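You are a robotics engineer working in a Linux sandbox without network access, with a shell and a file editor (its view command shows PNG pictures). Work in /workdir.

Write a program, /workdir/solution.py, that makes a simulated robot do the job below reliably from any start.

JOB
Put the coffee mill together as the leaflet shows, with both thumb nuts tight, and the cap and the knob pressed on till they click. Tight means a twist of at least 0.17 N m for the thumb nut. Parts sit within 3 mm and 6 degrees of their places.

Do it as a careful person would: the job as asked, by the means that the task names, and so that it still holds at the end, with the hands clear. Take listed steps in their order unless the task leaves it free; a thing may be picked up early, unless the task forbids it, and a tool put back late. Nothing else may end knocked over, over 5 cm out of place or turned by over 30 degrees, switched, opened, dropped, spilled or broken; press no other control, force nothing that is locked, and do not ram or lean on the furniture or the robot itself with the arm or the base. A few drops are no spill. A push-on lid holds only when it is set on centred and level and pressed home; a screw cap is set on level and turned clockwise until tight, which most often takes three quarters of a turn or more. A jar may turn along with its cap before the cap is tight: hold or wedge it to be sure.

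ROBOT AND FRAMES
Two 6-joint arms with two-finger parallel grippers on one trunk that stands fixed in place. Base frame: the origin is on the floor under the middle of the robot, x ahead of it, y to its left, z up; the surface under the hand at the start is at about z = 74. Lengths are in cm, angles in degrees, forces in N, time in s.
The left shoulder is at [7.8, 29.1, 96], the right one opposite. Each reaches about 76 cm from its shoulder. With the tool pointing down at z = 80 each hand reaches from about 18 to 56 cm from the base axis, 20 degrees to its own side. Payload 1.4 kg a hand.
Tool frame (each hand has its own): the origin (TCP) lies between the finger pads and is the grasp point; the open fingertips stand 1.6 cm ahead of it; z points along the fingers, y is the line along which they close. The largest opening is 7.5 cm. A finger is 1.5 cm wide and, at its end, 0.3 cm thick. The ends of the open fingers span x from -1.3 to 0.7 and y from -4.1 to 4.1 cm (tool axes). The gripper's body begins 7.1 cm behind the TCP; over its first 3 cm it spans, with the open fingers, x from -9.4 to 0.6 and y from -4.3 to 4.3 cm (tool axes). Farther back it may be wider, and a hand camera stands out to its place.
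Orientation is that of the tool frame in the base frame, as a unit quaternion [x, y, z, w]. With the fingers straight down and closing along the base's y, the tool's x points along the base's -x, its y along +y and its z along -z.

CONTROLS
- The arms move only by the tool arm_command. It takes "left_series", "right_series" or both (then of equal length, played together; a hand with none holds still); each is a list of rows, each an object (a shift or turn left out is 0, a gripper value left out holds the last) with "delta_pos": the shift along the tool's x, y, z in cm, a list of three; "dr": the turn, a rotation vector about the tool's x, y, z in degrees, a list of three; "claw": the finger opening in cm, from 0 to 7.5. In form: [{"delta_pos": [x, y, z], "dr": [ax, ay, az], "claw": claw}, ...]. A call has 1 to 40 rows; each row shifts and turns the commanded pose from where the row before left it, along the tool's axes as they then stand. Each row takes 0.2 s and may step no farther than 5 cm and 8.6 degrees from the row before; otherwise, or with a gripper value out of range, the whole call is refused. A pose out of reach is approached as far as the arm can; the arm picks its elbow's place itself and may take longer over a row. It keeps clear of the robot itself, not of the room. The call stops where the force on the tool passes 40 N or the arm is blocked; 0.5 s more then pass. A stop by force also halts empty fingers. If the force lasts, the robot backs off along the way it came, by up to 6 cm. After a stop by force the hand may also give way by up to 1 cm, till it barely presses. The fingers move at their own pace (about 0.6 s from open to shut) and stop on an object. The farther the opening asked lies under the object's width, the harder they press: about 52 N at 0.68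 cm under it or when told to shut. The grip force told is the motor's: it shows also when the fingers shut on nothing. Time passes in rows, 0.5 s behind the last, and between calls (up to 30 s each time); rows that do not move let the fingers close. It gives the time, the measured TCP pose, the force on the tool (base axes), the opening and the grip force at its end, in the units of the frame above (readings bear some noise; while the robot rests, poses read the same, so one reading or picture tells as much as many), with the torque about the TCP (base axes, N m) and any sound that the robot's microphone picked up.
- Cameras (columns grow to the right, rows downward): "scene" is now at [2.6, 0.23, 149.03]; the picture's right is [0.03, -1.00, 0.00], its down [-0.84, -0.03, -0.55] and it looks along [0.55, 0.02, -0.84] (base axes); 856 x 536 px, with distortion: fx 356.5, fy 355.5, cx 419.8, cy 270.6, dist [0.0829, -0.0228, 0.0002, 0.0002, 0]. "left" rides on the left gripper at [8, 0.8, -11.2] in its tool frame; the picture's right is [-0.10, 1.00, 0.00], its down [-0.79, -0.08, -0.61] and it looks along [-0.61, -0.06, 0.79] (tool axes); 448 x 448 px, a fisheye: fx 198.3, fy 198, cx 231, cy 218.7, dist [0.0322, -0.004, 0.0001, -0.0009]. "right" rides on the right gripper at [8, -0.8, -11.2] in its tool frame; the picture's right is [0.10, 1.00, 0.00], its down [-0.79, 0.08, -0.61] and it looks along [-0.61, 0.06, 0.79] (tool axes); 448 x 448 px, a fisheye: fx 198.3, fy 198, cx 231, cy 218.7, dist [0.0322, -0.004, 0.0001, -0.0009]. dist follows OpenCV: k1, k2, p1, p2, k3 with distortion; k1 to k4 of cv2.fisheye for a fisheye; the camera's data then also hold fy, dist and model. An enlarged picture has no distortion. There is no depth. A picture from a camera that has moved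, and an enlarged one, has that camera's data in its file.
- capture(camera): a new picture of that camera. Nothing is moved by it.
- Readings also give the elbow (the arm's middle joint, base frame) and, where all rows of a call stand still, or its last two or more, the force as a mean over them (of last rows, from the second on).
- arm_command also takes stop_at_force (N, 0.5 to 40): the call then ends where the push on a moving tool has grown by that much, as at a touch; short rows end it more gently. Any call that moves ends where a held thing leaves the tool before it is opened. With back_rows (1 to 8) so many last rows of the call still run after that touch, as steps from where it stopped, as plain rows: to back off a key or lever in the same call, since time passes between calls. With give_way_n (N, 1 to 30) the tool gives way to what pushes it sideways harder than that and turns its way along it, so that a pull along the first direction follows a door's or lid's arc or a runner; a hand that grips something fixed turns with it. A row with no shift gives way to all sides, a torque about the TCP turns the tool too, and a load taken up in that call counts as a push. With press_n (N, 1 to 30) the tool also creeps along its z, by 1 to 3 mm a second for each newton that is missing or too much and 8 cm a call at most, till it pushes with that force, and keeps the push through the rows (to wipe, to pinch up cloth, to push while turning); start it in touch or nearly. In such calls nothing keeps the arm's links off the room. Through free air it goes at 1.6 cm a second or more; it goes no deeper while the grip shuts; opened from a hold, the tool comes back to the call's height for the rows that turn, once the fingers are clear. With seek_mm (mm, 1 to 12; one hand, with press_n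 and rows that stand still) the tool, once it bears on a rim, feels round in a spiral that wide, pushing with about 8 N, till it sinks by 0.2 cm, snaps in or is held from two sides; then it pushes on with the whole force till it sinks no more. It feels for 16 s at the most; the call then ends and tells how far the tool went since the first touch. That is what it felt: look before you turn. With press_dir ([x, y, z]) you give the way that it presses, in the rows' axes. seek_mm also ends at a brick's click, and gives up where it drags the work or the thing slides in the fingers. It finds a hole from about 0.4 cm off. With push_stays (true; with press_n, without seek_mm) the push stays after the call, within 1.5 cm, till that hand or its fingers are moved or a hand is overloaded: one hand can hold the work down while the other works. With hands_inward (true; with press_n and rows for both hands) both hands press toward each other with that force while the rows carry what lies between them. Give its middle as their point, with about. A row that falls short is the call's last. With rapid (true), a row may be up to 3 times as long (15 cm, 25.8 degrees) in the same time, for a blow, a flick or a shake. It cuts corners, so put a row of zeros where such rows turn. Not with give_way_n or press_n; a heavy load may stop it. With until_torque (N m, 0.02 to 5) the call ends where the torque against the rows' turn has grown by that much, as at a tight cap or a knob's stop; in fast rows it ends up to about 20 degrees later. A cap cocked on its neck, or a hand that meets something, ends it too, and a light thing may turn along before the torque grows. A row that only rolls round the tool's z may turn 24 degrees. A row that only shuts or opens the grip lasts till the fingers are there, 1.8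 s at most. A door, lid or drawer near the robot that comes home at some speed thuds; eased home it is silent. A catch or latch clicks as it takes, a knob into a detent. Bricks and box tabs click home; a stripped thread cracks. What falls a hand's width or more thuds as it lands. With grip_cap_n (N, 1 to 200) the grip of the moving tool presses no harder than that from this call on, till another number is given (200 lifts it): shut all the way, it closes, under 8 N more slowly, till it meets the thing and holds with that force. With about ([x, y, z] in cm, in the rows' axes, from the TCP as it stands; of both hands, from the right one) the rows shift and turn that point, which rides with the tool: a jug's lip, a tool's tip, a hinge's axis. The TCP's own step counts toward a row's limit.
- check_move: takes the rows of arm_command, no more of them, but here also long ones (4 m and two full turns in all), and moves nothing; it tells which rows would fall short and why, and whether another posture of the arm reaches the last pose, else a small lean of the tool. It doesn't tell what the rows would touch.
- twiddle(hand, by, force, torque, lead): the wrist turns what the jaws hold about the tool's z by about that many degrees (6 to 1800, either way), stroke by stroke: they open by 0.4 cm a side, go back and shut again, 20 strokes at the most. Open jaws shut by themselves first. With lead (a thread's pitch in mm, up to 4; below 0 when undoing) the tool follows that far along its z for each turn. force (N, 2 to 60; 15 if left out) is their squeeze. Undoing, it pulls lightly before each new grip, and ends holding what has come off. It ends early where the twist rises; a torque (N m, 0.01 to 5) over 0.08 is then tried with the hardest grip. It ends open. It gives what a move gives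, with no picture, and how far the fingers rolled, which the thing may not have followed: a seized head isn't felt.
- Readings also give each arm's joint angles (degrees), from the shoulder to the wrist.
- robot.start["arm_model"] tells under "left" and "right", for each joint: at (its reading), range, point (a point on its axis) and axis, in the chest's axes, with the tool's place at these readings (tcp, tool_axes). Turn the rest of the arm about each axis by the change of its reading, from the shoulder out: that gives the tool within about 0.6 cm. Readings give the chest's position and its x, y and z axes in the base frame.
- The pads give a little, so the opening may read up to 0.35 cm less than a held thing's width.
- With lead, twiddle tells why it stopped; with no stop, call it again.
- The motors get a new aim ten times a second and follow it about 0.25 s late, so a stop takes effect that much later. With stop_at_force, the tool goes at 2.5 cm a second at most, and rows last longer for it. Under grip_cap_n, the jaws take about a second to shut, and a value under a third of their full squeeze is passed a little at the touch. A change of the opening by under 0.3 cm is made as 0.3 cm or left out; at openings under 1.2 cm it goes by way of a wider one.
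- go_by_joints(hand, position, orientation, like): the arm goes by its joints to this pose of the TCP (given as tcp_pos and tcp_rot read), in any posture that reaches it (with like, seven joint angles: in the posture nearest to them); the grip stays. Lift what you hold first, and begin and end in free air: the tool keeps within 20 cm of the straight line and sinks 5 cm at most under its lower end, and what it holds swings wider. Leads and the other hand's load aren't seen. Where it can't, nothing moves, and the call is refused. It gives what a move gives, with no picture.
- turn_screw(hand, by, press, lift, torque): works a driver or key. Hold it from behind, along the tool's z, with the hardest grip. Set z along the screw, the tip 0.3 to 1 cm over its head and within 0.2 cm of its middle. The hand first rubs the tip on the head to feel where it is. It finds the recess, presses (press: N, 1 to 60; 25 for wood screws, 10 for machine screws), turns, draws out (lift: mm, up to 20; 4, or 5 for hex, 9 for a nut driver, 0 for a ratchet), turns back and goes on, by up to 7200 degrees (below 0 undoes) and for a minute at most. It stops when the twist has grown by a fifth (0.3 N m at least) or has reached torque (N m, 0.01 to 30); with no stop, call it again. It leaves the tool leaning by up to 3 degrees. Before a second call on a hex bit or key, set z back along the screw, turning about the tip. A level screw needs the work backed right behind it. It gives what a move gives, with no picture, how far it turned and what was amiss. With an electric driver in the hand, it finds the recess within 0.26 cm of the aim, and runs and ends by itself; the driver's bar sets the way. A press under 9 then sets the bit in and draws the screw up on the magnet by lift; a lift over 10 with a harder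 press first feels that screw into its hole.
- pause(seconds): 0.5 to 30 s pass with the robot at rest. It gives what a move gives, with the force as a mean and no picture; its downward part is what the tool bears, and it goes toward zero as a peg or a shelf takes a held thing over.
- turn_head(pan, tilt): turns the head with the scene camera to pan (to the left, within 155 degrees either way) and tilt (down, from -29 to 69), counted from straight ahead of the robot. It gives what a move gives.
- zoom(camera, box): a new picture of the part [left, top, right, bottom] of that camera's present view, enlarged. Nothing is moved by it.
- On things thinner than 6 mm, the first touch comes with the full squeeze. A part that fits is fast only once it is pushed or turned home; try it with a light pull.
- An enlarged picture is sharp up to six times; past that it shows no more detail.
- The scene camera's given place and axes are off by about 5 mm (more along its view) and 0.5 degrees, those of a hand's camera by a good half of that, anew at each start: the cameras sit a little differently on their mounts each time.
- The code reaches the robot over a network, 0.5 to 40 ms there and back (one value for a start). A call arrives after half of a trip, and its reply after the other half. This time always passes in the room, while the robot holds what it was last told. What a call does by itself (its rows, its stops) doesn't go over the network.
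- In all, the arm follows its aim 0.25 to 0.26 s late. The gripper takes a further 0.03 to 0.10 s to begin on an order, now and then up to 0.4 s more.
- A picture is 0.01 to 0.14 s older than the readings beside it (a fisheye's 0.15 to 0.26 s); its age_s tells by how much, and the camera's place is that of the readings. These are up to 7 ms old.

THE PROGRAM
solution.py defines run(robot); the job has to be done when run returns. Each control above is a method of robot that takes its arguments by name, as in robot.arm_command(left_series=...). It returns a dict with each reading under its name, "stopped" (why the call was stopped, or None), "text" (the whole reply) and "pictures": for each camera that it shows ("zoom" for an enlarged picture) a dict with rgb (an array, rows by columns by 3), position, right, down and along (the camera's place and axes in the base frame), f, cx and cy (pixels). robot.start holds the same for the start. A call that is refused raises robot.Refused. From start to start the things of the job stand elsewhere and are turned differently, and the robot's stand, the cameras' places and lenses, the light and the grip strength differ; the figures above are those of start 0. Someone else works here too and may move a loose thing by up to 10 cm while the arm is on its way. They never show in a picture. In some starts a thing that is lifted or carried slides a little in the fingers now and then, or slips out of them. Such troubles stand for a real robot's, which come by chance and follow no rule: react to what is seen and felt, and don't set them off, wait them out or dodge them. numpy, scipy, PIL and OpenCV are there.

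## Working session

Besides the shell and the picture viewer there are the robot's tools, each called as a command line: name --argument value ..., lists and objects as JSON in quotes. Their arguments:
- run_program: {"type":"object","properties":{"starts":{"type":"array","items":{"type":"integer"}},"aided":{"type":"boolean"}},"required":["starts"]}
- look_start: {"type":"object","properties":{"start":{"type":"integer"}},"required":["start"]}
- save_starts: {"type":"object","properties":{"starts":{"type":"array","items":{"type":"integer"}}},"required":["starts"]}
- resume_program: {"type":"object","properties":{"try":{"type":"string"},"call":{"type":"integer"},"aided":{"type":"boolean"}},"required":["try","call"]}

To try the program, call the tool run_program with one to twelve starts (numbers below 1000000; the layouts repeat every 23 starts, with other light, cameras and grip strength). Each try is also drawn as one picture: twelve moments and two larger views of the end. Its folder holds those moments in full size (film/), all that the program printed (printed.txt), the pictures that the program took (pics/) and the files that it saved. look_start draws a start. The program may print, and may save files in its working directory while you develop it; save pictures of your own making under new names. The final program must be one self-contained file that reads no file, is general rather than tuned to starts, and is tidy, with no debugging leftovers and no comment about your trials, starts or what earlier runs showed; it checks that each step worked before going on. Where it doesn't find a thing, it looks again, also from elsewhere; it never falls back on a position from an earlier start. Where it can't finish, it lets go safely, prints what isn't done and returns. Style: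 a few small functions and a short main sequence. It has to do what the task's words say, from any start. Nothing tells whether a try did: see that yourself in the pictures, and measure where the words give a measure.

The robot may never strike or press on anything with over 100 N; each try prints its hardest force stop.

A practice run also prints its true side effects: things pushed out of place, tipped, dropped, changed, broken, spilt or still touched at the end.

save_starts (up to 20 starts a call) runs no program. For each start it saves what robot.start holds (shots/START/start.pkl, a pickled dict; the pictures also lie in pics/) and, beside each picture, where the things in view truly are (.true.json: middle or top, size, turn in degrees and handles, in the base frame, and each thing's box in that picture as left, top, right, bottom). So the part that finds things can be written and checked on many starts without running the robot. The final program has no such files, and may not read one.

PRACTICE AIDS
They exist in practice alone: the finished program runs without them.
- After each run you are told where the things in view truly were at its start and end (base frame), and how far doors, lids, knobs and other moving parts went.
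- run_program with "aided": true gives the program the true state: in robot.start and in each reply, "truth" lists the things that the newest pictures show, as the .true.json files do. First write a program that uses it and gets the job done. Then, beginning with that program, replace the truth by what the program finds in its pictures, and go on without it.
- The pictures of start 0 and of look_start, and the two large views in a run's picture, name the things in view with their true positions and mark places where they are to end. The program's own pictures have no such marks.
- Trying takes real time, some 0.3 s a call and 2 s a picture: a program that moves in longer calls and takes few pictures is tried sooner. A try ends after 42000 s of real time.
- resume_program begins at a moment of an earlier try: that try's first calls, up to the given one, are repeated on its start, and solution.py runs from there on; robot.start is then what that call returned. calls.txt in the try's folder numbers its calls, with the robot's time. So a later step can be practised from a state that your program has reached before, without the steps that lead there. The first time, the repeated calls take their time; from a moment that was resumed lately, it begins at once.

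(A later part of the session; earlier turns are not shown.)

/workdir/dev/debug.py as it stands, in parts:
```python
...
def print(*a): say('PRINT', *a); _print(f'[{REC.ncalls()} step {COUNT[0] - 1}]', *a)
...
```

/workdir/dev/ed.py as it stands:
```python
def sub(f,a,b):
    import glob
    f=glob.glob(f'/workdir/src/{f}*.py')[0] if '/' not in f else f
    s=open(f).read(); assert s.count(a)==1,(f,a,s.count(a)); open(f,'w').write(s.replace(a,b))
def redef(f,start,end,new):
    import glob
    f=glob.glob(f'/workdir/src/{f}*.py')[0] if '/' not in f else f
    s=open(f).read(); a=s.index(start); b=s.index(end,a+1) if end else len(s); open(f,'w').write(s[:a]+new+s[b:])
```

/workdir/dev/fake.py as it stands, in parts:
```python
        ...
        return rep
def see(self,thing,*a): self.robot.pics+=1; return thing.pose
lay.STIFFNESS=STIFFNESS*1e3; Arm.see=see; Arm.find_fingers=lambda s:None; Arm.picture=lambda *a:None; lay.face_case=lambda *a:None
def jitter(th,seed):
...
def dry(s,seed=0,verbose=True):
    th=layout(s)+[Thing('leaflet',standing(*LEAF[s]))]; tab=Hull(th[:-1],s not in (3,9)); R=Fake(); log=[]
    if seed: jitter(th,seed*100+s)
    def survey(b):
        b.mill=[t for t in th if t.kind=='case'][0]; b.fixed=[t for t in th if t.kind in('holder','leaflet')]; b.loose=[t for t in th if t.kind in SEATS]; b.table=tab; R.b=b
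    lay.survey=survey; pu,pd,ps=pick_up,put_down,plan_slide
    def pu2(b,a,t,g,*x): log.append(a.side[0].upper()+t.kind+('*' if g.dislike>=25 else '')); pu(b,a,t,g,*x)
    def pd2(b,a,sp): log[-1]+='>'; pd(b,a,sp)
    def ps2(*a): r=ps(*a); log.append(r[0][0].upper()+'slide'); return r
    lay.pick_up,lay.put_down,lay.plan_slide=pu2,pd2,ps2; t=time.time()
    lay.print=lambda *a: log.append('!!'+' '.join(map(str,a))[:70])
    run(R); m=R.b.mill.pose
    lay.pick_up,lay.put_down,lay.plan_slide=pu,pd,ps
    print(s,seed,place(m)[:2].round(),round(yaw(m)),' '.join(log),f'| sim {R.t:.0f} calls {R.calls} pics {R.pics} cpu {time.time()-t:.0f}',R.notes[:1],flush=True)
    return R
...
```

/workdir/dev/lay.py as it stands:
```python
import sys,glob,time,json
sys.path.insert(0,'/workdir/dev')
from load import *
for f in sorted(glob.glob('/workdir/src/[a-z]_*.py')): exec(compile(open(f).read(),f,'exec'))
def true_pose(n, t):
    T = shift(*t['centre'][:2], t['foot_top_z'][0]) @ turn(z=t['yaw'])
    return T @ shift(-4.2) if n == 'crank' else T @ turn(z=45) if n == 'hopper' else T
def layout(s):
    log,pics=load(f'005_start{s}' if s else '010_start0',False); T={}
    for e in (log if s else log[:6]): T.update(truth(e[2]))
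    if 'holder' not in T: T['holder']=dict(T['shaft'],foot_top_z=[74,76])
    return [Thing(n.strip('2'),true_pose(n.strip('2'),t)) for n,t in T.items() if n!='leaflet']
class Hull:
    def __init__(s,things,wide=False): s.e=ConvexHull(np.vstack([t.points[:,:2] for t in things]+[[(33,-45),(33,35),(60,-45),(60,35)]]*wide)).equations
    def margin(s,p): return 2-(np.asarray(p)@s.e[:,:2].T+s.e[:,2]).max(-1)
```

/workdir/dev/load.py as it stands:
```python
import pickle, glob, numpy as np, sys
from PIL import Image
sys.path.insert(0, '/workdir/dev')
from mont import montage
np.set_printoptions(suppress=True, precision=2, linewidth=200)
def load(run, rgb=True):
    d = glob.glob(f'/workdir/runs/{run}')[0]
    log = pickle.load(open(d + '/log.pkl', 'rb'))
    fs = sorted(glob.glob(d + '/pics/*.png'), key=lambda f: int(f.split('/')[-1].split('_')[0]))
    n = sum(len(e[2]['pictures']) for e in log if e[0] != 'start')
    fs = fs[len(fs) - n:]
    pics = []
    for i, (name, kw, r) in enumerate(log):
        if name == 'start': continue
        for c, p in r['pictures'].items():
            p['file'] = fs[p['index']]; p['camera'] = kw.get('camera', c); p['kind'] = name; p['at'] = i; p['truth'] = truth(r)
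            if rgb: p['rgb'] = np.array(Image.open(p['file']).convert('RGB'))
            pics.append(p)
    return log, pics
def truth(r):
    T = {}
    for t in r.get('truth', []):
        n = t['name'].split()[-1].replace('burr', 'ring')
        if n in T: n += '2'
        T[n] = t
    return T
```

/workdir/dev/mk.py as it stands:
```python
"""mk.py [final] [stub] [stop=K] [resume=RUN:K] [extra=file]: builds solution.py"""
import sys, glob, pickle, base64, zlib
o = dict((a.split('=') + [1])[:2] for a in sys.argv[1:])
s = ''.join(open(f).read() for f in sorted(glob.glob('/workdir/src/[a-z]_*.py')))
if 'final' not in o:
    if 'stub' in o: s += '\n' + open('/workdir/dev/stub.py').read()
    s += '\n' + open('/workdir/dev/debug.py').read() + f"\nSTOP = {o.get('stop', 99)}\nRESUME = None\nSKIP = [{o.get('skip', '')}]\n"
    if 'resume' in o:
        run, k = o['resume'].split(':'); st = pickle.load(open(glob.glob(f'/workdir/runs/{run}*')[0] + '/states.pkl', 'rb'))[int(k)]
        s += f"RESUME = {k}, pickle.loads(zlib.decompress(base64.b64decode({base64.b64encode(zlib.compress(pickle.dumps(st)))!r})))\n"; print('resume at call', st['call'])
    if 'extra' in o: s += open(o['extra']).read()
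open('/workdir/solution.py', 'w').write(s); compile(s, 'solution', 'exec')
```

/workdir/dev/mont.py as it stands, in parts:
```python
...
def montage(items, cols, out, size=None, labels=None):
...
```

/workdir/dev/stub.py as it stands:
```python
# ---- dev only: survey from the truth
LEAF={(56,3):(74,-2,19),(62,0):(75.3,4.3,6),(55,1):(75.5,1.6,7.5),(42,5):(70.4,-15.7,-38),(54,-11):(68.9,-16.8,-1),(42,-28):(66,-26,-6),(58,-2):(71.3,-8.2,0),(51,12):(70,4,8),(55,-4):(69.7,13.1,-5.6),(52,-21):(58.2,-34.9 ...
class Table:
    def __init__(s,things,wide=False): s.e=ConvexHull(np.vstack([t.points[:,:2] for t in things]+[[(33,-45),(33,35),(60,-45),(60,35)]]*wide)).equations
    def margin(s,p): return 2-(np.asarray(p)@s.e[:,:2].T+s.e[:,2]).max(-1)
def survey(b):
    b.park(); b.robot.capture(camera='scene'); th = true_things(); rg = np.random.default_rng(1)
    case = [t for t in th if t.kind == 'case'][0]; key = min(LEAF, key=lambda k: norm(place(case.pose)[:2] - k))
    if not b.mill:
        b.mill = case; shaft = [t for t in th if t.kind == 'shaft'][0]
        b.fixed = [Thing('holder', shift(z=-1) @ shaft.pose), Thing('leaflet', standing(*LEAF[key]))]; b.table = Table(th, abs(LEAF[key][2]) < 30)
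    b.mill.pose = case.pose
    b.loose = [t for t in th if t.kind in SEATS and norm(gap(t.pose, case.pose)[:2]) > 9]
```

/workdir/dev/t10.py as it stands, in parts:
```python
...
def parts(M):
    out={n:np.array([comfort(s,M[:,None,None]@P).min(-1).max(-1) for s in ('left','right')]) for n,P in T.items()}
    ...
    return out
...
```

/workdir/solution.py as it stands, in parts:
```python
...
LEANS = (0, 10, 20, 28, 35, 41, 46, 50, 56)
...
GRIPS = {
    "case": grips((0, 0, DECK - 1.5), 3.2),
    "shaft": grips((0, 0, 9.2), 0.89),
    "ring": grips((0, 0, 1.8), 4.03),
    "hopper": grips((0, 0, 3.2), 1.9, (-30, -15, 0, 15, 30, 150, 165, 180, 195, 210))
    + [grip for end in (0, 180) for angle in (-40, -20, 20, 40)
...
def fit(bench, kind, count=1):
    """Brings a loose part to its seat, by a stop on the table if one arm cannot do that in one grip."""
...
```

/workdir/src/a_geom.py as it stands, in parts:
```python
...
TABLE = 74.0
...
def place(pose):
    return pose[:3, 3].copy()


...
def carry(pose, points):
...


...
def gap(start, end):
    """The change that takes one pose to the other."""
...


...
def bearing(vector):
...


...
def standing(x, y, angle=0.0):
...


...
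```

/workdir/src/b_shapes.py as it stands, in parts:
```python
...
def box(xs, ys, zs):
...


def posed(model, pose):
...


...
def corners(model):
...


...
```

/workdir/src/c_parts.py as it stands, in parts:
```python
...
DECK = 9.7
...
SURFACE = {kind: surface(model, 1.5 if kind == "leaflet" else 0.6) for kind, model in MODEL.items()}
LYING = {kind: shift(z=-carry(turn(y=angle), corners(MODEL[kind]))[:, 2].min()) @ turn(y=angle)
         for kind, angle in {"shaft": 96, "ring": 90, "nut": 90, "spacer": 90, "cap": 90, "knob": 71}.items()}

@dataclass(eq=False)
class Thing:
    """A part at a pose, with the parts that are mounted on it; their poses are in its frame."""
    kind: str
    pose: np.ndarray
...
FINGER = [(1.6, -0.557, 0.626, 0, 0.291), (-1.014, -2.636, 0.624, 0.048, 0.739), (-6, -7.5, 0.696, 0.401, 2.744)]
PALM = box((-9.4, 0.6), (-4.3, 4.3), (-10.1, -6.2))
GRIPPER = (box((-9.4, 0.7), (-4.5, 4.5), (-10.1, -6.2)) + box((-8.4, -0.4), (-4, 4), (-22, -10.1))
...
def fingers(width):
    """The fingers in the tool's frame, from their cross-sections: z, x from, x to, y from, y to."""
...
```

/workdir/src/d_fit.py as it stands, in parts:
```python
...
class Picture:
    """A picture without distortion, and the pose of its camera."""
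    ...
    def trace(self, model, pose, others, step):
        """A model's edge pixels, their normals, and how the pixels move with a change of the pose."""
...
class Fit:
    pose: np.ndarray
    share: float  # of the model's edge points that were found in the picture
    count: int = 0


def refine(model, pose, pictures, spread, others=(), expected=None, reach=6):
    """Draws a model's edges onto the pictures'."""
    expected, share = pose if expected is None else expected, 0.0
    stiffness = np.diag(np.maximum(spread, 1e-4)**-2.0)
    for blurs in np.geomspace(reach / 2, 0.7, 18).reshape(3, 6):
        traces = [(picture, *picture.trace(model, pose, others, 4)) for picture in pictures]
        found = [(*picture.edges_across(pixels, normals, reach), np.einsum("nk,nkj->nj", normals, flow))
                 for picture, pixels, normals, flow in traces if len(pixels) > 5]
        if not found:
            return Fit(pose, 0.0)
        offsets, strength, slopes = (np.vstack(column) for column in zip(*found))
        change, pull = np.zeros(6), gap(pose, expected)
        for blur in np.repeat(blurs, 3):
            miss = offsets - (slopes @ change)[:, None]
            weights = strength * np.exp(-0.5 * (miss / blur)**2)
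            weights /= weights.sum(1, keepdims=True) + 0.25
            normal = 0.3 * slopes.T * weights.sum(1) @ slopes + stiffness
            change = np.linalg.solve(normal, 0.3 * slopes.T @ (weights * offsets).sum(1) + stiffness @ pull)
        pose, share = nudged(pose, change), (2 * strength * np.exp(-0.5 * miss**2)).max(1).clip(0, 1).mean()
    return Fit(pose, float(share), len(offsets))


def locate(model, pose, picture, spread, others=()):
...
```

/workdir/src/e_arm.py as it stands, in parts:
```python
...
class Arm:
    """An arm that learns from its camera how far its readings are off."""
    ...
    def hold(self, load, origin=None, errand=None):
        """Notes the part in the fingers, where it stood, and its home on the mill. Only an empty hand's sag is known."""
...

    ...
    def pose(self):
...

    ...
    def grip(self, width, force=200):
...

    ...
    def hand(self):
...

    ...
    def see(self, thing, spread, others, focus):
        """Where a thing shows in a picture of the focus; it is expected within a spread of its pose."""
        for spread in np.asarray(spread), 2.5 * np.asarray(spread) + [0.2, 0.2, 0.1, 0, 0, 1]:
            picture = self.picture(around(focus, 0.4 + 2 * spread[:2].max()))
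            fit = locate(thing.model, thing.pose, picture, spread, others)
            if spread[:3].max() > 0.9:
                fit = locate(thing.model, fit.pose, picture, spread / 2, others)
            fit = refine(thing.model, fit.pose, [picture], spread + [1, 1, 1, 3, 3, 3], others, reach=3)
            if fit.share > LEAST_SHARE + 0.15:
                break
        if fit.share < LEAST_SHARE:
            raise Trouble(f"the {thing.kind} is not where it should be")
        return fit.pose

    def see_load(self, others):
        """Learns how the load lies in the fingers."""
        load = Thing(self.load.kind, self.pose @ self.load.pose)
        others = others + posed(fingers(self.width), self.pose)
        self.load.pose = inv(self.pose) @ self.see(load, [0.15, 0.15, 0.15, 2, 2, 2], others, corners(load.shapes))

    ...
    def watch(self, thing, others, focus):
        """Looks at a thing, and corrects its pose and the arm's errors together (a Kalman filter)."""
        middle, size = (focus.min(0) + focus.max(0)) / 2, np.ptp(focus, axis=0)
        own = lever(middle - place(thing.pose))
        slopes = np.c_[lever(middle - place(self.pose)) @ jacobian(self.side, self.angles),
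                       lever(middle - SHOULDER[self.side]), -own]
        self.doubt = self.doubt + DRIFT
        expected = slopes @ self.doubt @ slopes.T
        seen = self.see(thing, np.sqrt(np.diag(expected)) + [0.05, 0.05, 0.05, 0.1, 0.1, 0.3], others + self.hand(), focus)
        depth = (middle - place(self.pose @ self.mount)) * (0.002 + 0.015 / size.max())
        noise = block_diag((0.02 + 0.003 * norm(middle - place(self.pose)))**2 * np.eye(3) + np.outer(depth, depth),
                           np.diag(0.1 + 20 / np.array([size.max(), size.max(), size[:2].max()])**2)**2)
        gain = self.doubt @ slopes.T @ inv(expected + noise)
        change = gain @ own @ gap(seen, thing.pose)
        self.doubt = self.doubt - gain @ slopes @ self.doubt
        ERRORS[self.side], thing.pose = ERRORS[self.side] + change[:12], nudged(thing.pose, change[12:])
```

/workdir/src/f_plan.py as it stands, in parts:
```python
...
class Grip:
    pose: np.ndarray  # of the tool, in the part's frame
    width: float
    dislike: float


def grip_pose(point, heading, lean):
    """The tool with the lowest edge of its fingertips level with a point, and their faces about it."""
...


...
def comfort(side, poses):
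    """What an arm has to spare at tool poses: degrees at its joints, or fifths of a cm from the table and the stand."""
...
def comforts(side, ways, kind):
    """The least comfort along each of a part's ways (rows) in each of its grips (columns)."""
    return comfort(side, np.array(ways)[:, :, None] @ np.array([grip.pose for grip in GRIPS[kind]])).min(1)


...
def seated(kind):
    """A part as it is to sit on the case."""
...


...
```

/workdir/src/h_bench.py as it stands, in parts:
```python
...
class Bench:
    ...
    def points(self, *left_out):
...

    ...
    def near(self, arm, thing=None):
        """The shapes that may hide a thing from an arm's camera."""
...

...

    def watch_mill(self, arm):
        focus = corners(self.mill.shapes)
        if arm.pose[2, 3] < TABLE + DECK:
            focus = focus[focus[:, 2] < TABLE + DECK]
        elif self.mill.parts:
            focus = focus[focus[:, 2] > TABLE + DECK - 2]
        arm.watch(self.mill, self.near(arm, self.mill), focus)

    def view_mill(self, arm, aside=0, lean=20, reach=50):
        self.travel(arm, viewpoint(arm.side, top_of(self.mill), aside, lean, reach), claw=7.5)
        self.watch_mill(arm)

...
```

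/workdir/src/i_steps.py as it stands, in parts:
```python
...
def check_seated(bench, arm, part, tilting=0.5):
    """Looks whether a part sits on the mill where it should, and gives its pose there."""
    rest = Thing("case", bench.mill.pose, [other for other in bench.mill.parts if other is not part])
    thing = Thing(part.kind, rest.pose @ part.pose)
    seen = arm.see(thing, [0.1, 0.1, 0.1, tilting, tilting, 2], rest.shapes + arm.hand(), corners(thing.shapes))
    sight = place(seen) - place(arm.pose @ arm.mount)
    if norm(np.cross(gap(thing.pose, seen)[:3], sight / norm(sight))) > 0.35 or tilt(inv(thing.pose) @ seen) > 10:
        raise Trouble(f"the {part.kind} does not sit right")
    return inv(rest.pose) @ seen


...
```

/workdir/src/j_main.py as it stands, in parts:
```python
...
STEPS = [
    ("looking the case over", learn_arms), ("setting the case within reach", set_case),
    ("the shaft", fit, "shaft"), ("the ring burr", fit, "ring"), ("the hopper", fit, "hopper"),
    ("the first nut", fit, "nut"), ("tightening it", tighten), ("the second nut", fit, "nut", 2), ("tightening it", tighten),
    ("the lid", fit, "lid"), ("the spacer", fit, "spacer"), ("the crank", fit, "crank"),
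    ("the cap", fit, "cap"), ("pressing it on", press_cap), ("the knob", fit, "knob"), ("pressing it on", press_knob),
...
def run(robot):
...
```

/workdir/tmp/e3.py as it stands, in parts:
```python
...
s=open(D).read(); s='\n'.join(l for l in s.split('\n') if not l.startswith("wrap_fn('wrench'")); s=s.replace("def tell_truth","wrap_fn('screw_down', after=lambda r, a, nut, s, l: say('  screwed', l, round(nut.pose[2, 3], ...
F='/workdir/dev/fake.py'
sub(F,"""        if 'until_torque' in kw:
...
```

View /workdir/tmp/m.png

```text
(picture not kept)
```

```bash
cd /workdir/dev && python - <<'E'
from ed import *
redef('h_','    def watch_mill','    def view_mill','''    def watch_mill(self, arm):
        focus = corners(self.mill.shapes)
        if arm.pose[2, 3] < TABLE + DECK:
            focus = focus[focus[:, 2] < TABLE + DECK]
        elif self.mill.parts:
            focus = focus[focus[:, 2] > TABLE + DECK - 2]
        arm.watch(self.mill, self.near(arm, self.mill), focus)

''')
sub('/workdir/dev/fake.py','Arm.find_fingers=lambda s:None','Arm.find_fingers=lambda s:None; Arm.picture=lambda *a:None; lay.face_case=lambda *a:None')
E
cat > t21.py <<'E'
from lay import *
def unplain(t): return Thing(t[0], t[1], [unplain(p) for p in t[2]])
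log,pics=load('029*',False); ims=[]
S=[(i,e[1]) for i,e in enumerate(log) if e[0]=='note' and e[1]['thing'][0]=='case' and e[1]['share']<.72]
for i,e in S[:1]+S[-7:-2]:
    p=[p for p in pics if p['at']<i][-1]; p['rgb']=np.array(Image.open(p['file']).convert('RGB')); p=Picture(p,e['cam'])
    t=unplain(e['thing']); hand=posed(fingers(e['width'])+PALM+(unplain(e['load']).shapes if e['load'] else []),e['tool'])
    f=locate(t.model,t.pose,p,e['spread'],hand); f=refine(t.model,f.pose,[p],e['spread']+[1,1,1,3,3,3],hand,reach=3); print(e['load'] and e['load'][0],round(e['share'],2),round(f.share,2),gap(t.pose,f.pose))
    im=(255*(p.rgb/255)**.7).astype(np.uint8)
    for m,P,o,c in (t.model,f.pose,hand,(0,255,0)),(PALM,e['tool'],[],(255,0,0)):
        for u in p.trace(m,P,o,5)[0]: cv2.circle(im,tuple(u.astype(int)),1,c,-1)
    ims.append(im[::-1,::-1])
montage(ims,6,'/workdir/tmp/m.png',(260,260))
E
python t21.py
```

```text
None 0.63 0.63 [-0.12  0.4  -0.14  0.77  0.58  0.56]
None 0.63 0.63 [-0.12  0.4  -0.14  0.77  0.58  0.56]
None 0.69 0.69 [-0.07 -0.21 -0.05 -0.39 -0.32  0.95]
drawer 0.41 0.84 [-0.38 -0.06  0.21  2.47  2.02 -1.37]
drawer 0.32 0.86 [-0.27 -0.07  0.12  2.06  1.64 -0.82]
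```

View /workdir/tmp/m.png

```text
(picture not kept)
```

```bash
cd /workdir/dev && python - <<'E'
from ed import *
sub('d_','''    count: int = 0
''','''    count: int = 0
    doubt: np.ndarray = None  # the pose's covariance
''')
sub('d_','Fit(pose, float(share), len(offsets))','Fit(pose, float(share), len(offsets), inv(normal) * len(offsets) / 40)')
sub('e_','''where it should be")
        return fit.pose''','''where it should be")
        return fit''')
sub('e_','others, corners(load.shapes))','others, corners(load.shapes)).pose')
sub('e_','inv(expected + noise)','inv(expected + noise + own @ seen.doubt @ own.T)')
sub('e_','gap(seen, thing.pose)','gap(seen.pose, thing.pose)')
sub('i_','arm.hand(), corners(thing.shapes))','arm.hand(), corners(thing.shapes)).pose')
sub('c_','PALM = box((-9.4, 0.6), (-4.3, 4.3), (-10.1, -6.2))','PALM = box((-9.4, 0.6), (-4.3, 4.3), (-10.1, -6.5))')
sub('/workdir/dev/fake.py',"    run(R); m=","""    f0=fit; rg=np.random.default_rng(s+100*seed); done=set()
    def f2(b,kind,*a):
        if len(sys.argv)>3 and kind in LYING and kind not in done:
            done.add(kind); t=[t for t in b.loose if t.kind==kind][0]; oth=KDTree(b.points(t)[:,:2])
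            while 1:
                P=standing(*(place(t.pose)[:2]+rg.uniform()*gap(t.pose,b.mill.pose)[:2]+rg.normal(0,4,2)),rg.uniform(0,360))@LYING[kind]; pts=carry(P,SURFACE[kind])[:,:2]
                if tab.margin(pts).min()>0 and oth.query(pts)[0].min()>1: t.pose=P; break
            log.append(f'({P[0,3]:.0f},{P[1,3]:.0f},{bearing(P[:,2]):.0f})')
            try: return f0(b,kind,*a)
            except Trouble as e:
                log.append('FAIL '+str(e)[:22]); b.loose=[x for x in b.loose if x is not t]; b.mill.parts.append(seated(kind)); [x.hold(None) for x in b.arms.values()]
        f0(b,kind,*a)
    S0=STEPS; lay.STEPS=[(n,f2 if f is f0 else f,*a) for n,f,*a in S0 if len(sys.argv)<4 or f is not tighten]
    run(R); lay.STEPS=S0; m=""")
E
cat > dry.sh <<'E'
#!/bin/bash
# dry.sh 'layouts' 'seeds' [topple]
cd /workdir/dev; export OMP_NUM_THREADS=1
(timeout 570 python fake.py "list($1)[::2]" "$2" $3 > o1.txt 2>&1 &  timeout 570 python fake.py "list($1)[1::2]" "$2" $3 > o2.txt 2>&1; wait); cat o1.txt o2.txt | sed 's/| sim.*cpu/|/' | cut -c1-400
E
./dry.sh 'range(13)' '[0]' topple | sed -E 's/ [LR](slide|hopper|lid|crank|drawer)[*>]*//g'
```

```text
Traceback (most recent call last):
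  File "/workdir/dev/fake.py", line 72, in <module>
    for s in eval(sys.argv[1]): dry(s,seed)
                                ~~~^^^^^^^^
  File "/workdir/dev/fake.py", line 66, in dry
    run(R); lay.STEPS=S0; m=R.b.mill.pose
    ~~~^^^
  File "/workdir/src/j_main.py", line 31, in run
    if not attempt(bench, *step):
           ~~~~~~~^^^^^^^^^^^^^^
  File "/workdir/src/j_main.py", line 21, in attempt
    step(bench, *details)
    ~~~~^^^^^^^^^^^^^^^^^
  File "/workdir/src/i_steps.py", line 62, in learn_arms
    bench.view_mill(arm, *view)
    ~~~~~~~~~~~~~~~^^^^^^^^^^^^
  File "/workdir/src/h_bench.py", line 61, in view_mill
    self.watch_mill(arm)
    ~~~~~~~~~~~~~~~^^^^^
  File "/workdir/src/h_bench.py", line 57, in watch_mill
    arm.watch(self.mill, self.near(arm, self.mill), focus)
    ~~~~~~~~~^^^^^^^^^^^^^^^^^^^^^^^^^^^^^^^^^^^^^^^^^^^^^
  File "/workdir/src/e_arm.py", line 189, in watch
    gain = self.doubt @ slopes.T @ inv(expected + noise + own @ seen.doubt @ own.T)
                                                                ^^^^^^^^^^
AttributeError: 'numpy.ndarray' object has no attribute 'doubt'
Traceback (most recent call last):
  File "/workdir/dev/fake.py", line 72, in <module>
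    for s in eval(sys.argv[1]): dry(s,seed)
                                ~~~^^^^^^^^
  File "/workdir/dev/fake.py", line 66, in dry
    run(R); lay.STEPS=S0; m=R.b.mill.pose
    ~~~^^^
  File "/workdir/src/j_main.py", line 31, in run
    if not attempt(bench, *step):
           ~~~~~~~^^^^^^^^^^^^^^
  File "/workdir/src/j_main.py", line 21, in attempt
    step(bench, *details)
    ~~~~^^^^^^^^^^^^^^^^^
  File "/workdir/src/i_steps.py", line 62, in learn_arms
    bench.view_mill(arm, *view)
    ~~~~~~~~~~~~~~~^^^^^^^^^^^^
  File "/workdir/src/h_bench.py", line 61, in view_mill
    self.watch_mill(arm)
    ~~~~~~~~~~~~~~~^^^^^
  File "/workdir/src/h_bench.py", line 57, in watch_mill
    arm.watch(self.mill, self.near(arm, self.mill), focus)
    ~~~~~~~~~^^^^^^^^^^^^^^^^^^^^^^^^^^^^^^^^^^^^^^^^^^^^^
  File "/workdir/src/e_arm.py", line 189, in watch
    gain = self.doubt @ slopes.T @ inv(expected + noise + own @ seen.doubt @ own.T)
                                                                ^^^^^^^^^^
AttributeError: 'numpy.ndarray' object has no attribute 'doubt'
```

```bash
cd /workdir/dev && sed -i 's/self.robot.pics+=1; return thing.pose/self.robot.pics+=1; return Fit(thing.pose,1,100,np.zeros((6,6)))/' fake.py; ./dry.sh 'range(13)' '[0]' topple | sed -E 's/ [LR](slide|hopper|lid|crank|drawer)[*>]*//g' | tail -30
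```

```text
0 0 [44. -0.] -140 (56,1,122) FAIL no arm can pick up the (41,-11,-96) Rring (52,6,-166) Lnut !!Trouble: no arm can pick up the nut Lnut (36,-20,-96) Rspacer (48,-12,6) Rcap (53,-21,-55) Rknob | 61 []
2 0 [48. -0.] -140 (52,-9,20) FAIL no arm can pick up the (37,-1,-132) Lring (46,21,-81) Lnut Lnut (64,-8,-110) FAIL no arm can pick up the (37,-6,-42) FAIL no arm can pick up the (40,-23,7) Rknob | 41 []
4 0 [ 44. -10.] -140 (39,-21,-129) Rshaft (35,-27,78) FAIL no arm can pick up the (47,2,166) Lnut Rnut> Rnut (41,-24,-13) Rspacer (42,-37,155) FAIL no arm can pick up the (38,-2,141) Rknob | 54 []
6 0 [40. -8.] 10 Rnut> (55,-25,45) FAIL no arm can pick up the (34,-21,-13) Rring (36,1,-1) Rnut !!Trouble: no arm can pick up the nut !!Trouble: no arm can pick up the nut !!Trouble: no arm can pick up the nut !!Trouble: no arm can pick up the nut !!Not done: the second nut, the lid, the spacer, the crank, the cap, pre | 59 []
8 0 [50. -4.] -130 (54,-20,-76) Rshaft> Rshaft (43,7,93) Lring (46,8,152) Rnut Lnut (37,-3,142) Rspacer (51,-16,80) FAIL no arm can pick up the (56,-33,132) FAIL no arm can pick up the | 45 []
10 0 [ 46. -24.] -150 Rspacer> (41,-16,117) Rshaft (59,0,23) FAIL no arm can pick up the (40,-7,176) Lnut !!Trouble: no arm can pick up the nut !!Trouble: no arm can pick up the nut !!Trouble: no arm can pick up the nut !!Trouble: no arm can pick up the nut !!Not done: the second nut, the lid, the spacer, the crank, the cap, pre | 26 []
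12 0 [40. 14.] 0 Lnut> (51,6,65) FAIL no arm can pick up the (54,-11,163) FAIL no arm can pick up the (48,25,68) Lnut Lnut (30,-1,-46) Rspacer (31,14,-79) FAIL no arm can pick up the (36,-16,171) FAIL no arm can pick up the | 38 []
1 0 [48.  2.] -140 Rring> Lspacer> Rnut> (51,-8,-68) Rshaft (42,-20,93) FAIL no arm can pick up the (59,5,-149) Lnut !!Trouble: no arm can pick up the nut !!Trouble: no arm can pick up the nut !!Trouble: no arm can pick up the nut !!Trouble: no arm can pick up the nut !!Not done: the second nut, the lid, the spacer, the crank, the cap, pre | 47 []
3 0 [46.  8.] -150 Lring> Rnut> (39,-9,173) Rshaft> Rshaft (54,15,126) FAIL no arm can pick up the (47,21,-150) Rnut !!Trouble: no arm can pick up the nut !!Trouble: no arm can pick up the nut !!Trouble: no arm can pick up the nut !!Trouble: no arm can pick up the nut !!Not done: the second nut, the lid, the spacer, the crank, the cap, pre | 50 []
5 0 [ 36. -16.] -10 Rnut> (56,-41,84) Rshaft> Rshaft (55,-37,-56) FAIL no arm can pick up the (29,-4,22) Rnut Lnut (38,-29,-38) Rspacer (35,-28,0) FAIL no arm can pick up the (33,-43,117) Rknob> Rknob | 74 []
7 0 [36.  8.] 30 (47,-3,56) FAIL no arm can pick up the (45,-2,-55) Rring (39,-3,-165) Lnut !!Trouble: no arm can pick up the nut Lnut (39,-7,54) FAIL no arm can pick up the (46,-10,35) Rcap (30,-18,65) Rknob | 63 []
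9 0 [ 52. -21.] -135 Rring> !!Trouble: no arm can bring the hopper to its place Rring> !!Trouble: no arm can bring the hopper to its place Rring> !!Trouble: no arm can bring the hopper to its place Rring> !!Trouble: no arm can bring the hopper to its place !!Not done: setting the case within reach, the shaft, the ring burr, the | 30 []
11 0 [ 38. -14.] -30 (49,-12,-41) FAIL no arm can pick up the (46,3,-121) FAIL no arm can pick up the (34,-3,42) Lnut Lnut (34,4,117) Rspacer (43,13,-23) Lcap (31,-22,-146) FAIL no arm can pick up the | 50 []
```

```bash
cd /workdir/dev && python - <<'E'
from ed import *
sub('f_','''    dislike: float
''','''    dislike: float
    lying_only: bool = False  # it serves to turn a fallen part round on the table
''')
sub('f_','''

@dataclass
class Seat''','''

def lying_grips(kind, along, height, length=None):
    """Grips across a fallen part, at a place along it and with the fingertips at a height; and grips on its two ends."""
    widths = {0: GRIPS[kind][0].width, 180: GRIPS[kind][0].width, 90: length, 270: length}
    return [Grip(inv(LYING[kind]) @ grip_pose((along, 0, height), heading, lean), width, 20 + abs(lean - 10) / 3, True)
            for heading, width in widths.items() if width for lean in (-30, -20, -10, *LEANS)]


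for _kind, *_sizes in [("shaft", 6, 0.1), ("ring", 1.4, 1.2, 2.8), ("nut", 0.8, 0.35, 1.39), ("spacer", 0.5, 0.15, 1.02),
                       ("cap", 0.7, 0.12, 1.77), ("knob", 2.3, 0.7)]:
    GRIPS[_kind] += lying_grips(_kind, *_sizes)


@dataclass
class Seat''')
sub('f_','''    return comfort(side, np.array(ways)[:, :, None] @ np.array([grip.pose for grip in GRIPS[kind]])).min(1)
''','''    barred = np.outer(np.array(ways)[:, 0, 2, 2] > 0.7, [grip.lying_only for grip in GRIPS[kind]])
    return comfort(side, np.array(ways)[:, :, None] @ np.array([grip.pose for grip in GRIPS[kind]])).min(1) - 999 * barred
''')
sub('/workdir/dev/fake.py',"kind not in done:","kind not in done and (kind!='nut' or a):")
sub('/workdir/dev/fake.py',"oth.query(pts)[0].min()>1: t.pose=P","oth.query(pts)[0].min()>1.5: t.pose=P")
E
./dry.sh 'range(13)' '[0]' topple | sed -E 's/ [LR](slide|hopper|lid|crank|drawer)[*>]*//g; s/\([-0-9,]*\) ([LR])/\1/g; s/no arm can //g' | tail -30 | cut -c1-220
```

```text
0 0 [44. -0.] -140 (56,1,122) FAIL pick up the Rring> Rring Lnut Lnut*> Lnut Rspacer Rcap*> Rcap Rknob | 68 []
2 0 [48. -0.] -140 (52,-9,20) FAIL pick up the Lring Lnut Lnut Rspacer*> Rspacer (43,-10,7) FAIL pick up the (42,-11,176) FAIL pick up the | 46 []
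4 0 [ 44. -10.] -140 Rshaft Rring> Rring Lnut Lnut*> Lnut Rspacer Rcap> Rcap Rknob | 61 []
6 0 [40. -8.] 10 Rnut> Rshaft*> Rshaft Rring Rnut Rnut Rspacer Rcap> Rcap Rknob*> Rknob | 64 []
8 0 [50. -4.] -130 Rshaft> Rshaft Lring Lnut Lnut> Lnut Rspacer Rcap Rknob | 52 []
10 0 [ 46. -24.] -150 Rspacer> Rshaft Rring*> Lring Lnut Rnut> Rnut Rspacer Lcap> Lcap Rknob | 74 []
12 0 [40. 14.] 0 Lnut> Lshaft> Lshaft Rring*> Rring Lnut Lnut*> Lnut Lspacer Lcap*> Lcap Lknob | 73 []
1 0 [48.  2.] -140 Rring> Lspacer> Rnut> Rshaft Rring Lnut Rnut*> Lnut Lspacer> Lspacer Rcap Rknob | 72 []
3 0 [46.  8.] -150 Lring> Rnut> Rshaft> Rshaft (54,15,126) FAIL pick up the Lnut Rnut*> Rnut !!Trouble: pick up the lid !!Trouble: pick up the lid !!Trouble: pick up the lid !!Trouble: pick up the lid !!Not done: the lid
5 0 [ 36. -16.] -10 Rnut> Rshaft> Rshaft Rring> Rring Rnut Rnut*> Rnut Rspacer Rcap*> Rcap Rknob> Rknob | 86 []
7 0 [36.  8.] 30 Lshaft> Lshaft Lring> Lring Rnut Lnut Rspacer> Lspacer Rcap Rknob*> Rknob | 75 []
9 0 [ 52. -21.] -135 Rring> !!Trouble: bring the hopper to its place Rring> !!Trouble: bring the hopper to its place Rring> !!Trouble: bring the hopper to its place Rring> !!Trouble: bring the hopper to its place !!Not d
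11 0 [ 38. -14.] -30 (49,-12,-41) FAIL pick up the Rring Lnut Lnut Rspacer*> Rspacer Lcap Rknob*> Rknob | 71 []
```

```bash
cd /workdir; python dev/mk.py
```

```text
(no output)
```

run_program --starts '[1]' --aided true

```text
start 1: the program ran to its end; ended at 1497 s after 646 calls; force stops 0; side effects: none; picture: runs/030_start1/film.png
truly, at the start (base frame, cm): coffee mill case middle [62.2, 0.0, 79.7], turned -180.0 degrees; burr shaft middle [47.1, -14.2, 81.7], turned -56.0 degrees; ring burr middle [48.6, -4.2, 75.4], turned -94.0 degrees; bean hopper middle [52.0, 23.3, 76.3], turned 87.0 degrees; hopper lid middle [51.2, 47.9, 74.8], turned -26.0 degrees; steel spacer middle [45.4, 8.3, 74.5], turned -171.0 degrees; mill crank middle [51.3, -28.3, 75.0], turned 103.0 degrees; grounds drawer middle [37.8, 18.6, 76.2], turned -158.0 degrees; thumb nut middle [64.5, 14.0, 74.7], turned 90.0 degrees; thumb nut middle [41.0, 0.3, 74.7], turned 132.0 degrees; shaft cap middle [36.1, -14.8, 74.9], turned 149.0 degrees; crank knob middle [40.4, -38.2, 75.7], turned -86.0 degrees; shaft holder middle [47.1, -14.2, 75.0], turned -56.0 degrees
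truly, at the end (base frame, cm): coffee mill case middle [45.8, 2.4, 79.7], turned -141.0 degrees; burr shaft middle [45.7, 2.4, 86.1], turned -52.0 degrees; ring burr middle [45.7, 2.4, 83.3], turned -130.0 degrees; bean hopper middle [45.7, 2.4, 86.0], turned 39.0 degrees; hopper lid middle [45.7, 2.4, 88.7], turned -32.0 degrees; steel spacer middle [45.7, 2.5, 90.1], turned -118.0 degrees; mill crank middle [42.3, -0.2, 91.3], turned -142.0 degrees; grounds drawer middle [44.3, 4.1, 77.4], turned -141.0 degrees; thumb nut middle [46.5, 9.5, 84.8], turned 42.0 degrees; thumb nut middle [45.0, -4.6, 84.8], turned -55.0 degrees; shaft cap middle [45.6, 2.4, 92.8], turned 168.0 degrees; crank knob middle [39.1, -2.7, 92.5], turned 13.0 degrees
real 2041 cpu 125 pics 138 feels 1
```

View /workdir/runs/030_start1/film.png

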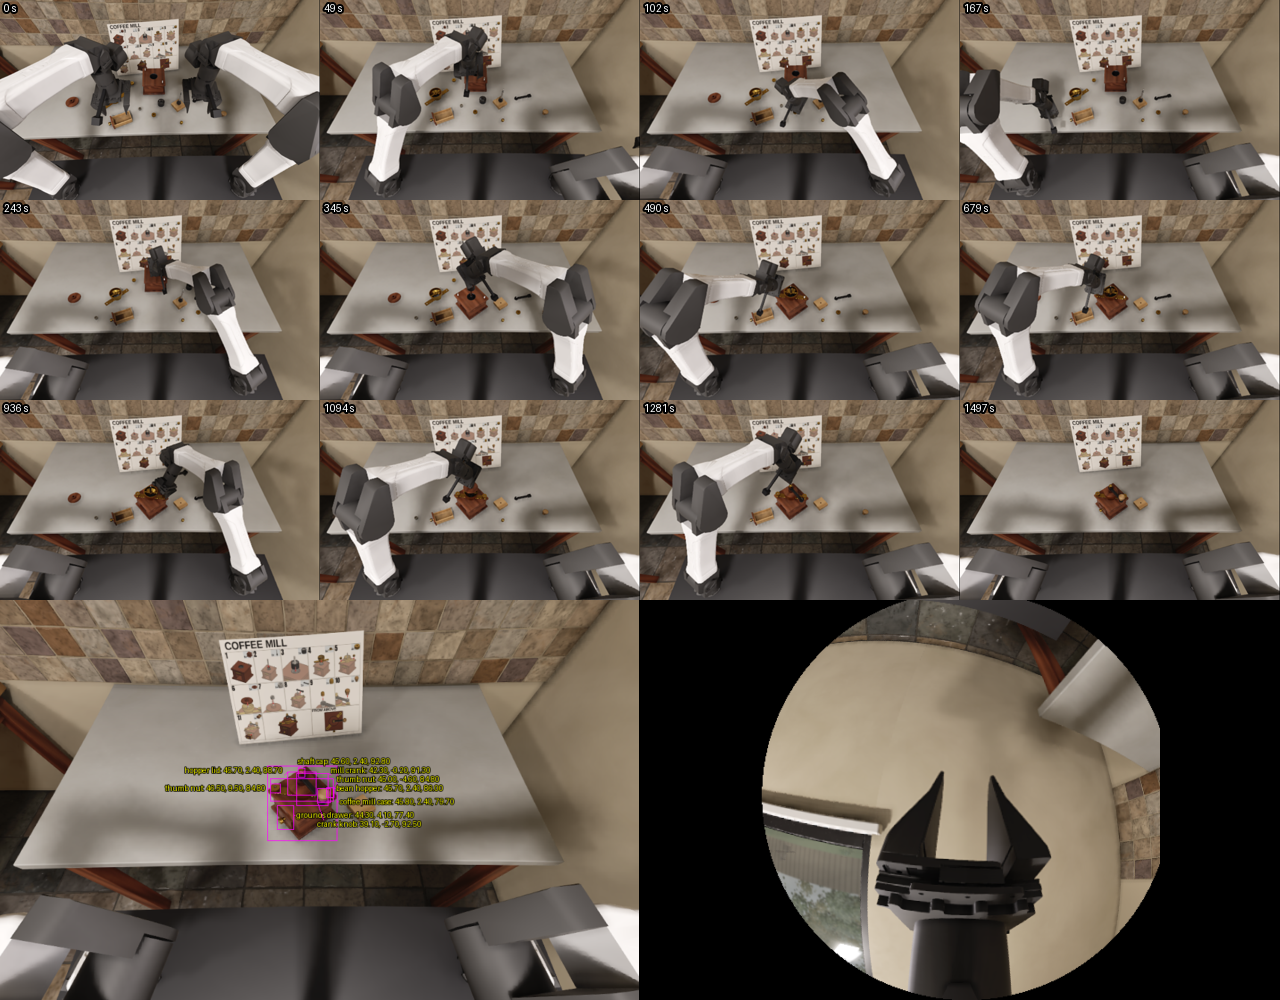

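```bash
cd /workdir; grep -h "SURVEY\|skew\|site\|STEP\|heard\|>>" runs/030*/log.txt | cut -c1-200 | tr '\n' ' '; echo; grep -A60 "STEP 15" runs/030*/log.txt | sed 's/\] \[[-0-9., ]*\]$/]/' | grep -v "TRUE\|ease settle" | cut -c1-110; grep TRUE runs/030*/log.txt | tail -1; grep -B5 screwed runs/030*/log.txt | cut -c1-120
```

```text
[0 0s] STEP 0 looking the case over [11 14s] SURVEY case(62.6,0.5,-180) shaft(47.4,-13.8) lid(51.4,48.9) drawer(38.0,19.2,-158) hopper(52.3,24.0,133) nut(41.4,0.8) spacer(45.8,8.8) ring(49.0,-3.7) nut(64.9,14.7) knob(40.8,-37.9) cap(36. [34 75s] STEP 1 setting the case within reach [34 75s] site [46.00  2.00 74.00] -140 [94 255s] STEP 2 the shaft [116 300s] STEP 3 the ring burr [144 365s] STEP 4 the hopper [174 443s] STEP 5 the first nut [200 496s] STEP 6 tightening it [340 770s] STEP 7 the second nut [364 820s] STEP 8 tightening it [463 1037s] STEP 9 the lid [488 1104s] STEP 10 the spacer [511 1157s] STEP 11 the crank [537 1224s] STEP 12 the cap [560 1280s] STEP 13 pressing it on [573 1303s]   >> heard: snap [574 1306s] STEP 14 the knob [597 1361s] STEP 15 pressing it on [607 1402s]   >> heard: snap [609 1406s] STEP 16 the drawer [635 1468s] STEP 17 shutting it 
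[597 1361s] STEP 15 pressing it on
[601 1385s]   watch l case 0.62 [ 0.05 -0.16  0.04 -0.06 -0.17  0.36]
[603 1388s]   watch l case 0.67 [-0.03  0.00  0.02 -0.10 -0.23 -0.06]
[605 1396s]     ease press_knob [-0.03  0.01 -0.10  0.01  0.02 -0.18]
[606 1402s]     grip (0, 6) 4.48
[607 1402s]   >> heard: snap
[607 1402s]     grip (0, 12) 4.35
[608 1404s]     grip (7.2,) 7.24
[609 1406s] STEP 16 the drawer
[609 1406s] pick left drawer [37.91 18.83 74.00] lean 35 w 6.29 q [ -3.00  24.00 134.00  10.00  30.00  62.00]
[612 1418s]   watch l drawer 0.80 [-0.08 -0.32  0.04  0.24  0.33 -0.11]
[614 1422s]   watch l drawer 0.75 [-0.08 -0.07  0.06 -0.20  0.18  0.04]
[615 1427s]     ease reach_down [-0.08 -0.04 -0.16 -0.02  0.25 -0.04]
[617 1431s]     grip (0,) 6.33
[619 1433s]   see_load l drawer 0.74 [ 0.03  0.01 -0.03 -0.35  0.05 -0.03] 
[621 1436s]   watch l case 0.80 [-0.07 -0.24 -0.07 -0.29 -0.24 -0.40]
[623 1441s]   watch l case 0.75 [-0.01 -0.17 -0.09 -0.25  0.01 -0.42]
[626 1447s]   see_load l drawer 0.70 [ 0.01 -0.02 -0.00 -0.04  0.29  0.14] 
[627 1447s]   watch l case 0.75 [ 0.13 -0.29 -0.01 -0.35 -0.05 -0.29]
[629 1454s]     ease slide_home [-0.04  0.09 -0.03  0.01  0.15 -0.13]
[630 1457s]     ease slide_home [ 0.04 -0.02 -0.05  0.08  0.19  0.17]
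[631 1460s]     ease slide_home [-0.02  0.20 -0.06 -0.14  0.20  0.24]
[632 1463s]     ease slide_home [-0.06 -0.03 -0.01  0.02  0.27  0.06]
[635 1468s]   check_seated l drawer 0.65 [ 0.07 -0.01 -0.02  0.47  0.70 -0.64] 
[635 1468s] STEP 17 shutting it
[637 1472s]   watch l case 0.68 [ 0.08  0.14  0.01  0.22 -0.01 -0.01]
[639 1477s]   watch l case 0.70 [-0.01  0.04 -0.13  0.85  0.76  1.08]
[642 1486s]     ease shut_drawer [-0.67  0.59 -0.55  0.96  1.63  0.08]
[644 1489s]   watch l case 0.74 [ 0.15  0.20  0.02  0.27 -0.06  0.73]
[645 1489s]   check_seated l drawer 0.81 [-0.43  0.28  0.42 -0.96 -0.83 -0.47] 
[645 1489s]   TRUE case [-0.31  0.15  0.05 -0.43] shaft[0.1, -0.1, 5.4]y89t1 ring[0.1, -0.1, 7.9]y11t0 hopper[0.1, -0.1, 9.7]y-135t0 lid[0.1, -0.1, 13.9]y109t0 spacer[0.0, -0.1, 15.6]y23t0 crank[0.2, -0.1, 15.8]y-1t5 drawer[0.1, -2.3, 1.2]y0t0 nut[-5.0, -5.1, 10.1]y-177t0 nut[5.0, 4.9, 10.1]y86t0 cap[0.2, -0.1, 17.9]y-51t1 knob[8.4, -0.3, 16.6]y154t5
[332 760s]     follow 1 [-0.15  0.02 -0.17  0.55  0.74  1.64] 0.3 [-7.3, 1.5, -1.4] 2.13
[334 765s]     grip (0,) 2.19
[335 766s]     follow 1 [-0.11  0.04 -0.06  0.37  0.05  0.60] 0.06 [3.1, -1.0, 5.6] 2.12
[336 767s]     follow 2 [-0.04  0.12 -0.10 -0.22  0.19  3.54] 0.5 [-0.9, 0.0, 4.2] 2.13
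[337 768s]     follow 1 [ 0.05 -0.02  0.05  0.02 -0.11  0.25] 0.07 [0.1, 0.7, 0.4] 2.13
[337 768s]   screwed 100 10.056
--
[455 1031s]     follow 2 [ 0.10  0.03  0.04 -0.07 -0.60  0.86] 0.13 [1.6, 0.6, 4.3] 2.16
[456 1032s]     follow 2 [ 0.15  0.07  0.01 -0.14 -0.67  1.90] 0.16 [2.3, -0.1, 5.5] 2.16
[457 1033s]     follow 2 [ 0.15  0.06 -0.02  0.22 -0.97  2.16] 0.31 [1.1, -0.4, 8.2] 2.16
[458 1034s]     follow 1 [ 0.13  0.09  0.00  0.15 -1.09  2.52] 0.33 [2.1, 0.3, 5.4] 2.16
[459 1035s]     follow 1 [-0.01  0.15  0.12  0.34 -0.07  0.39] 0.2 [0.6, -0.2, -0.1] 2.16
[459 1035s]   screwed 130 10.113
```

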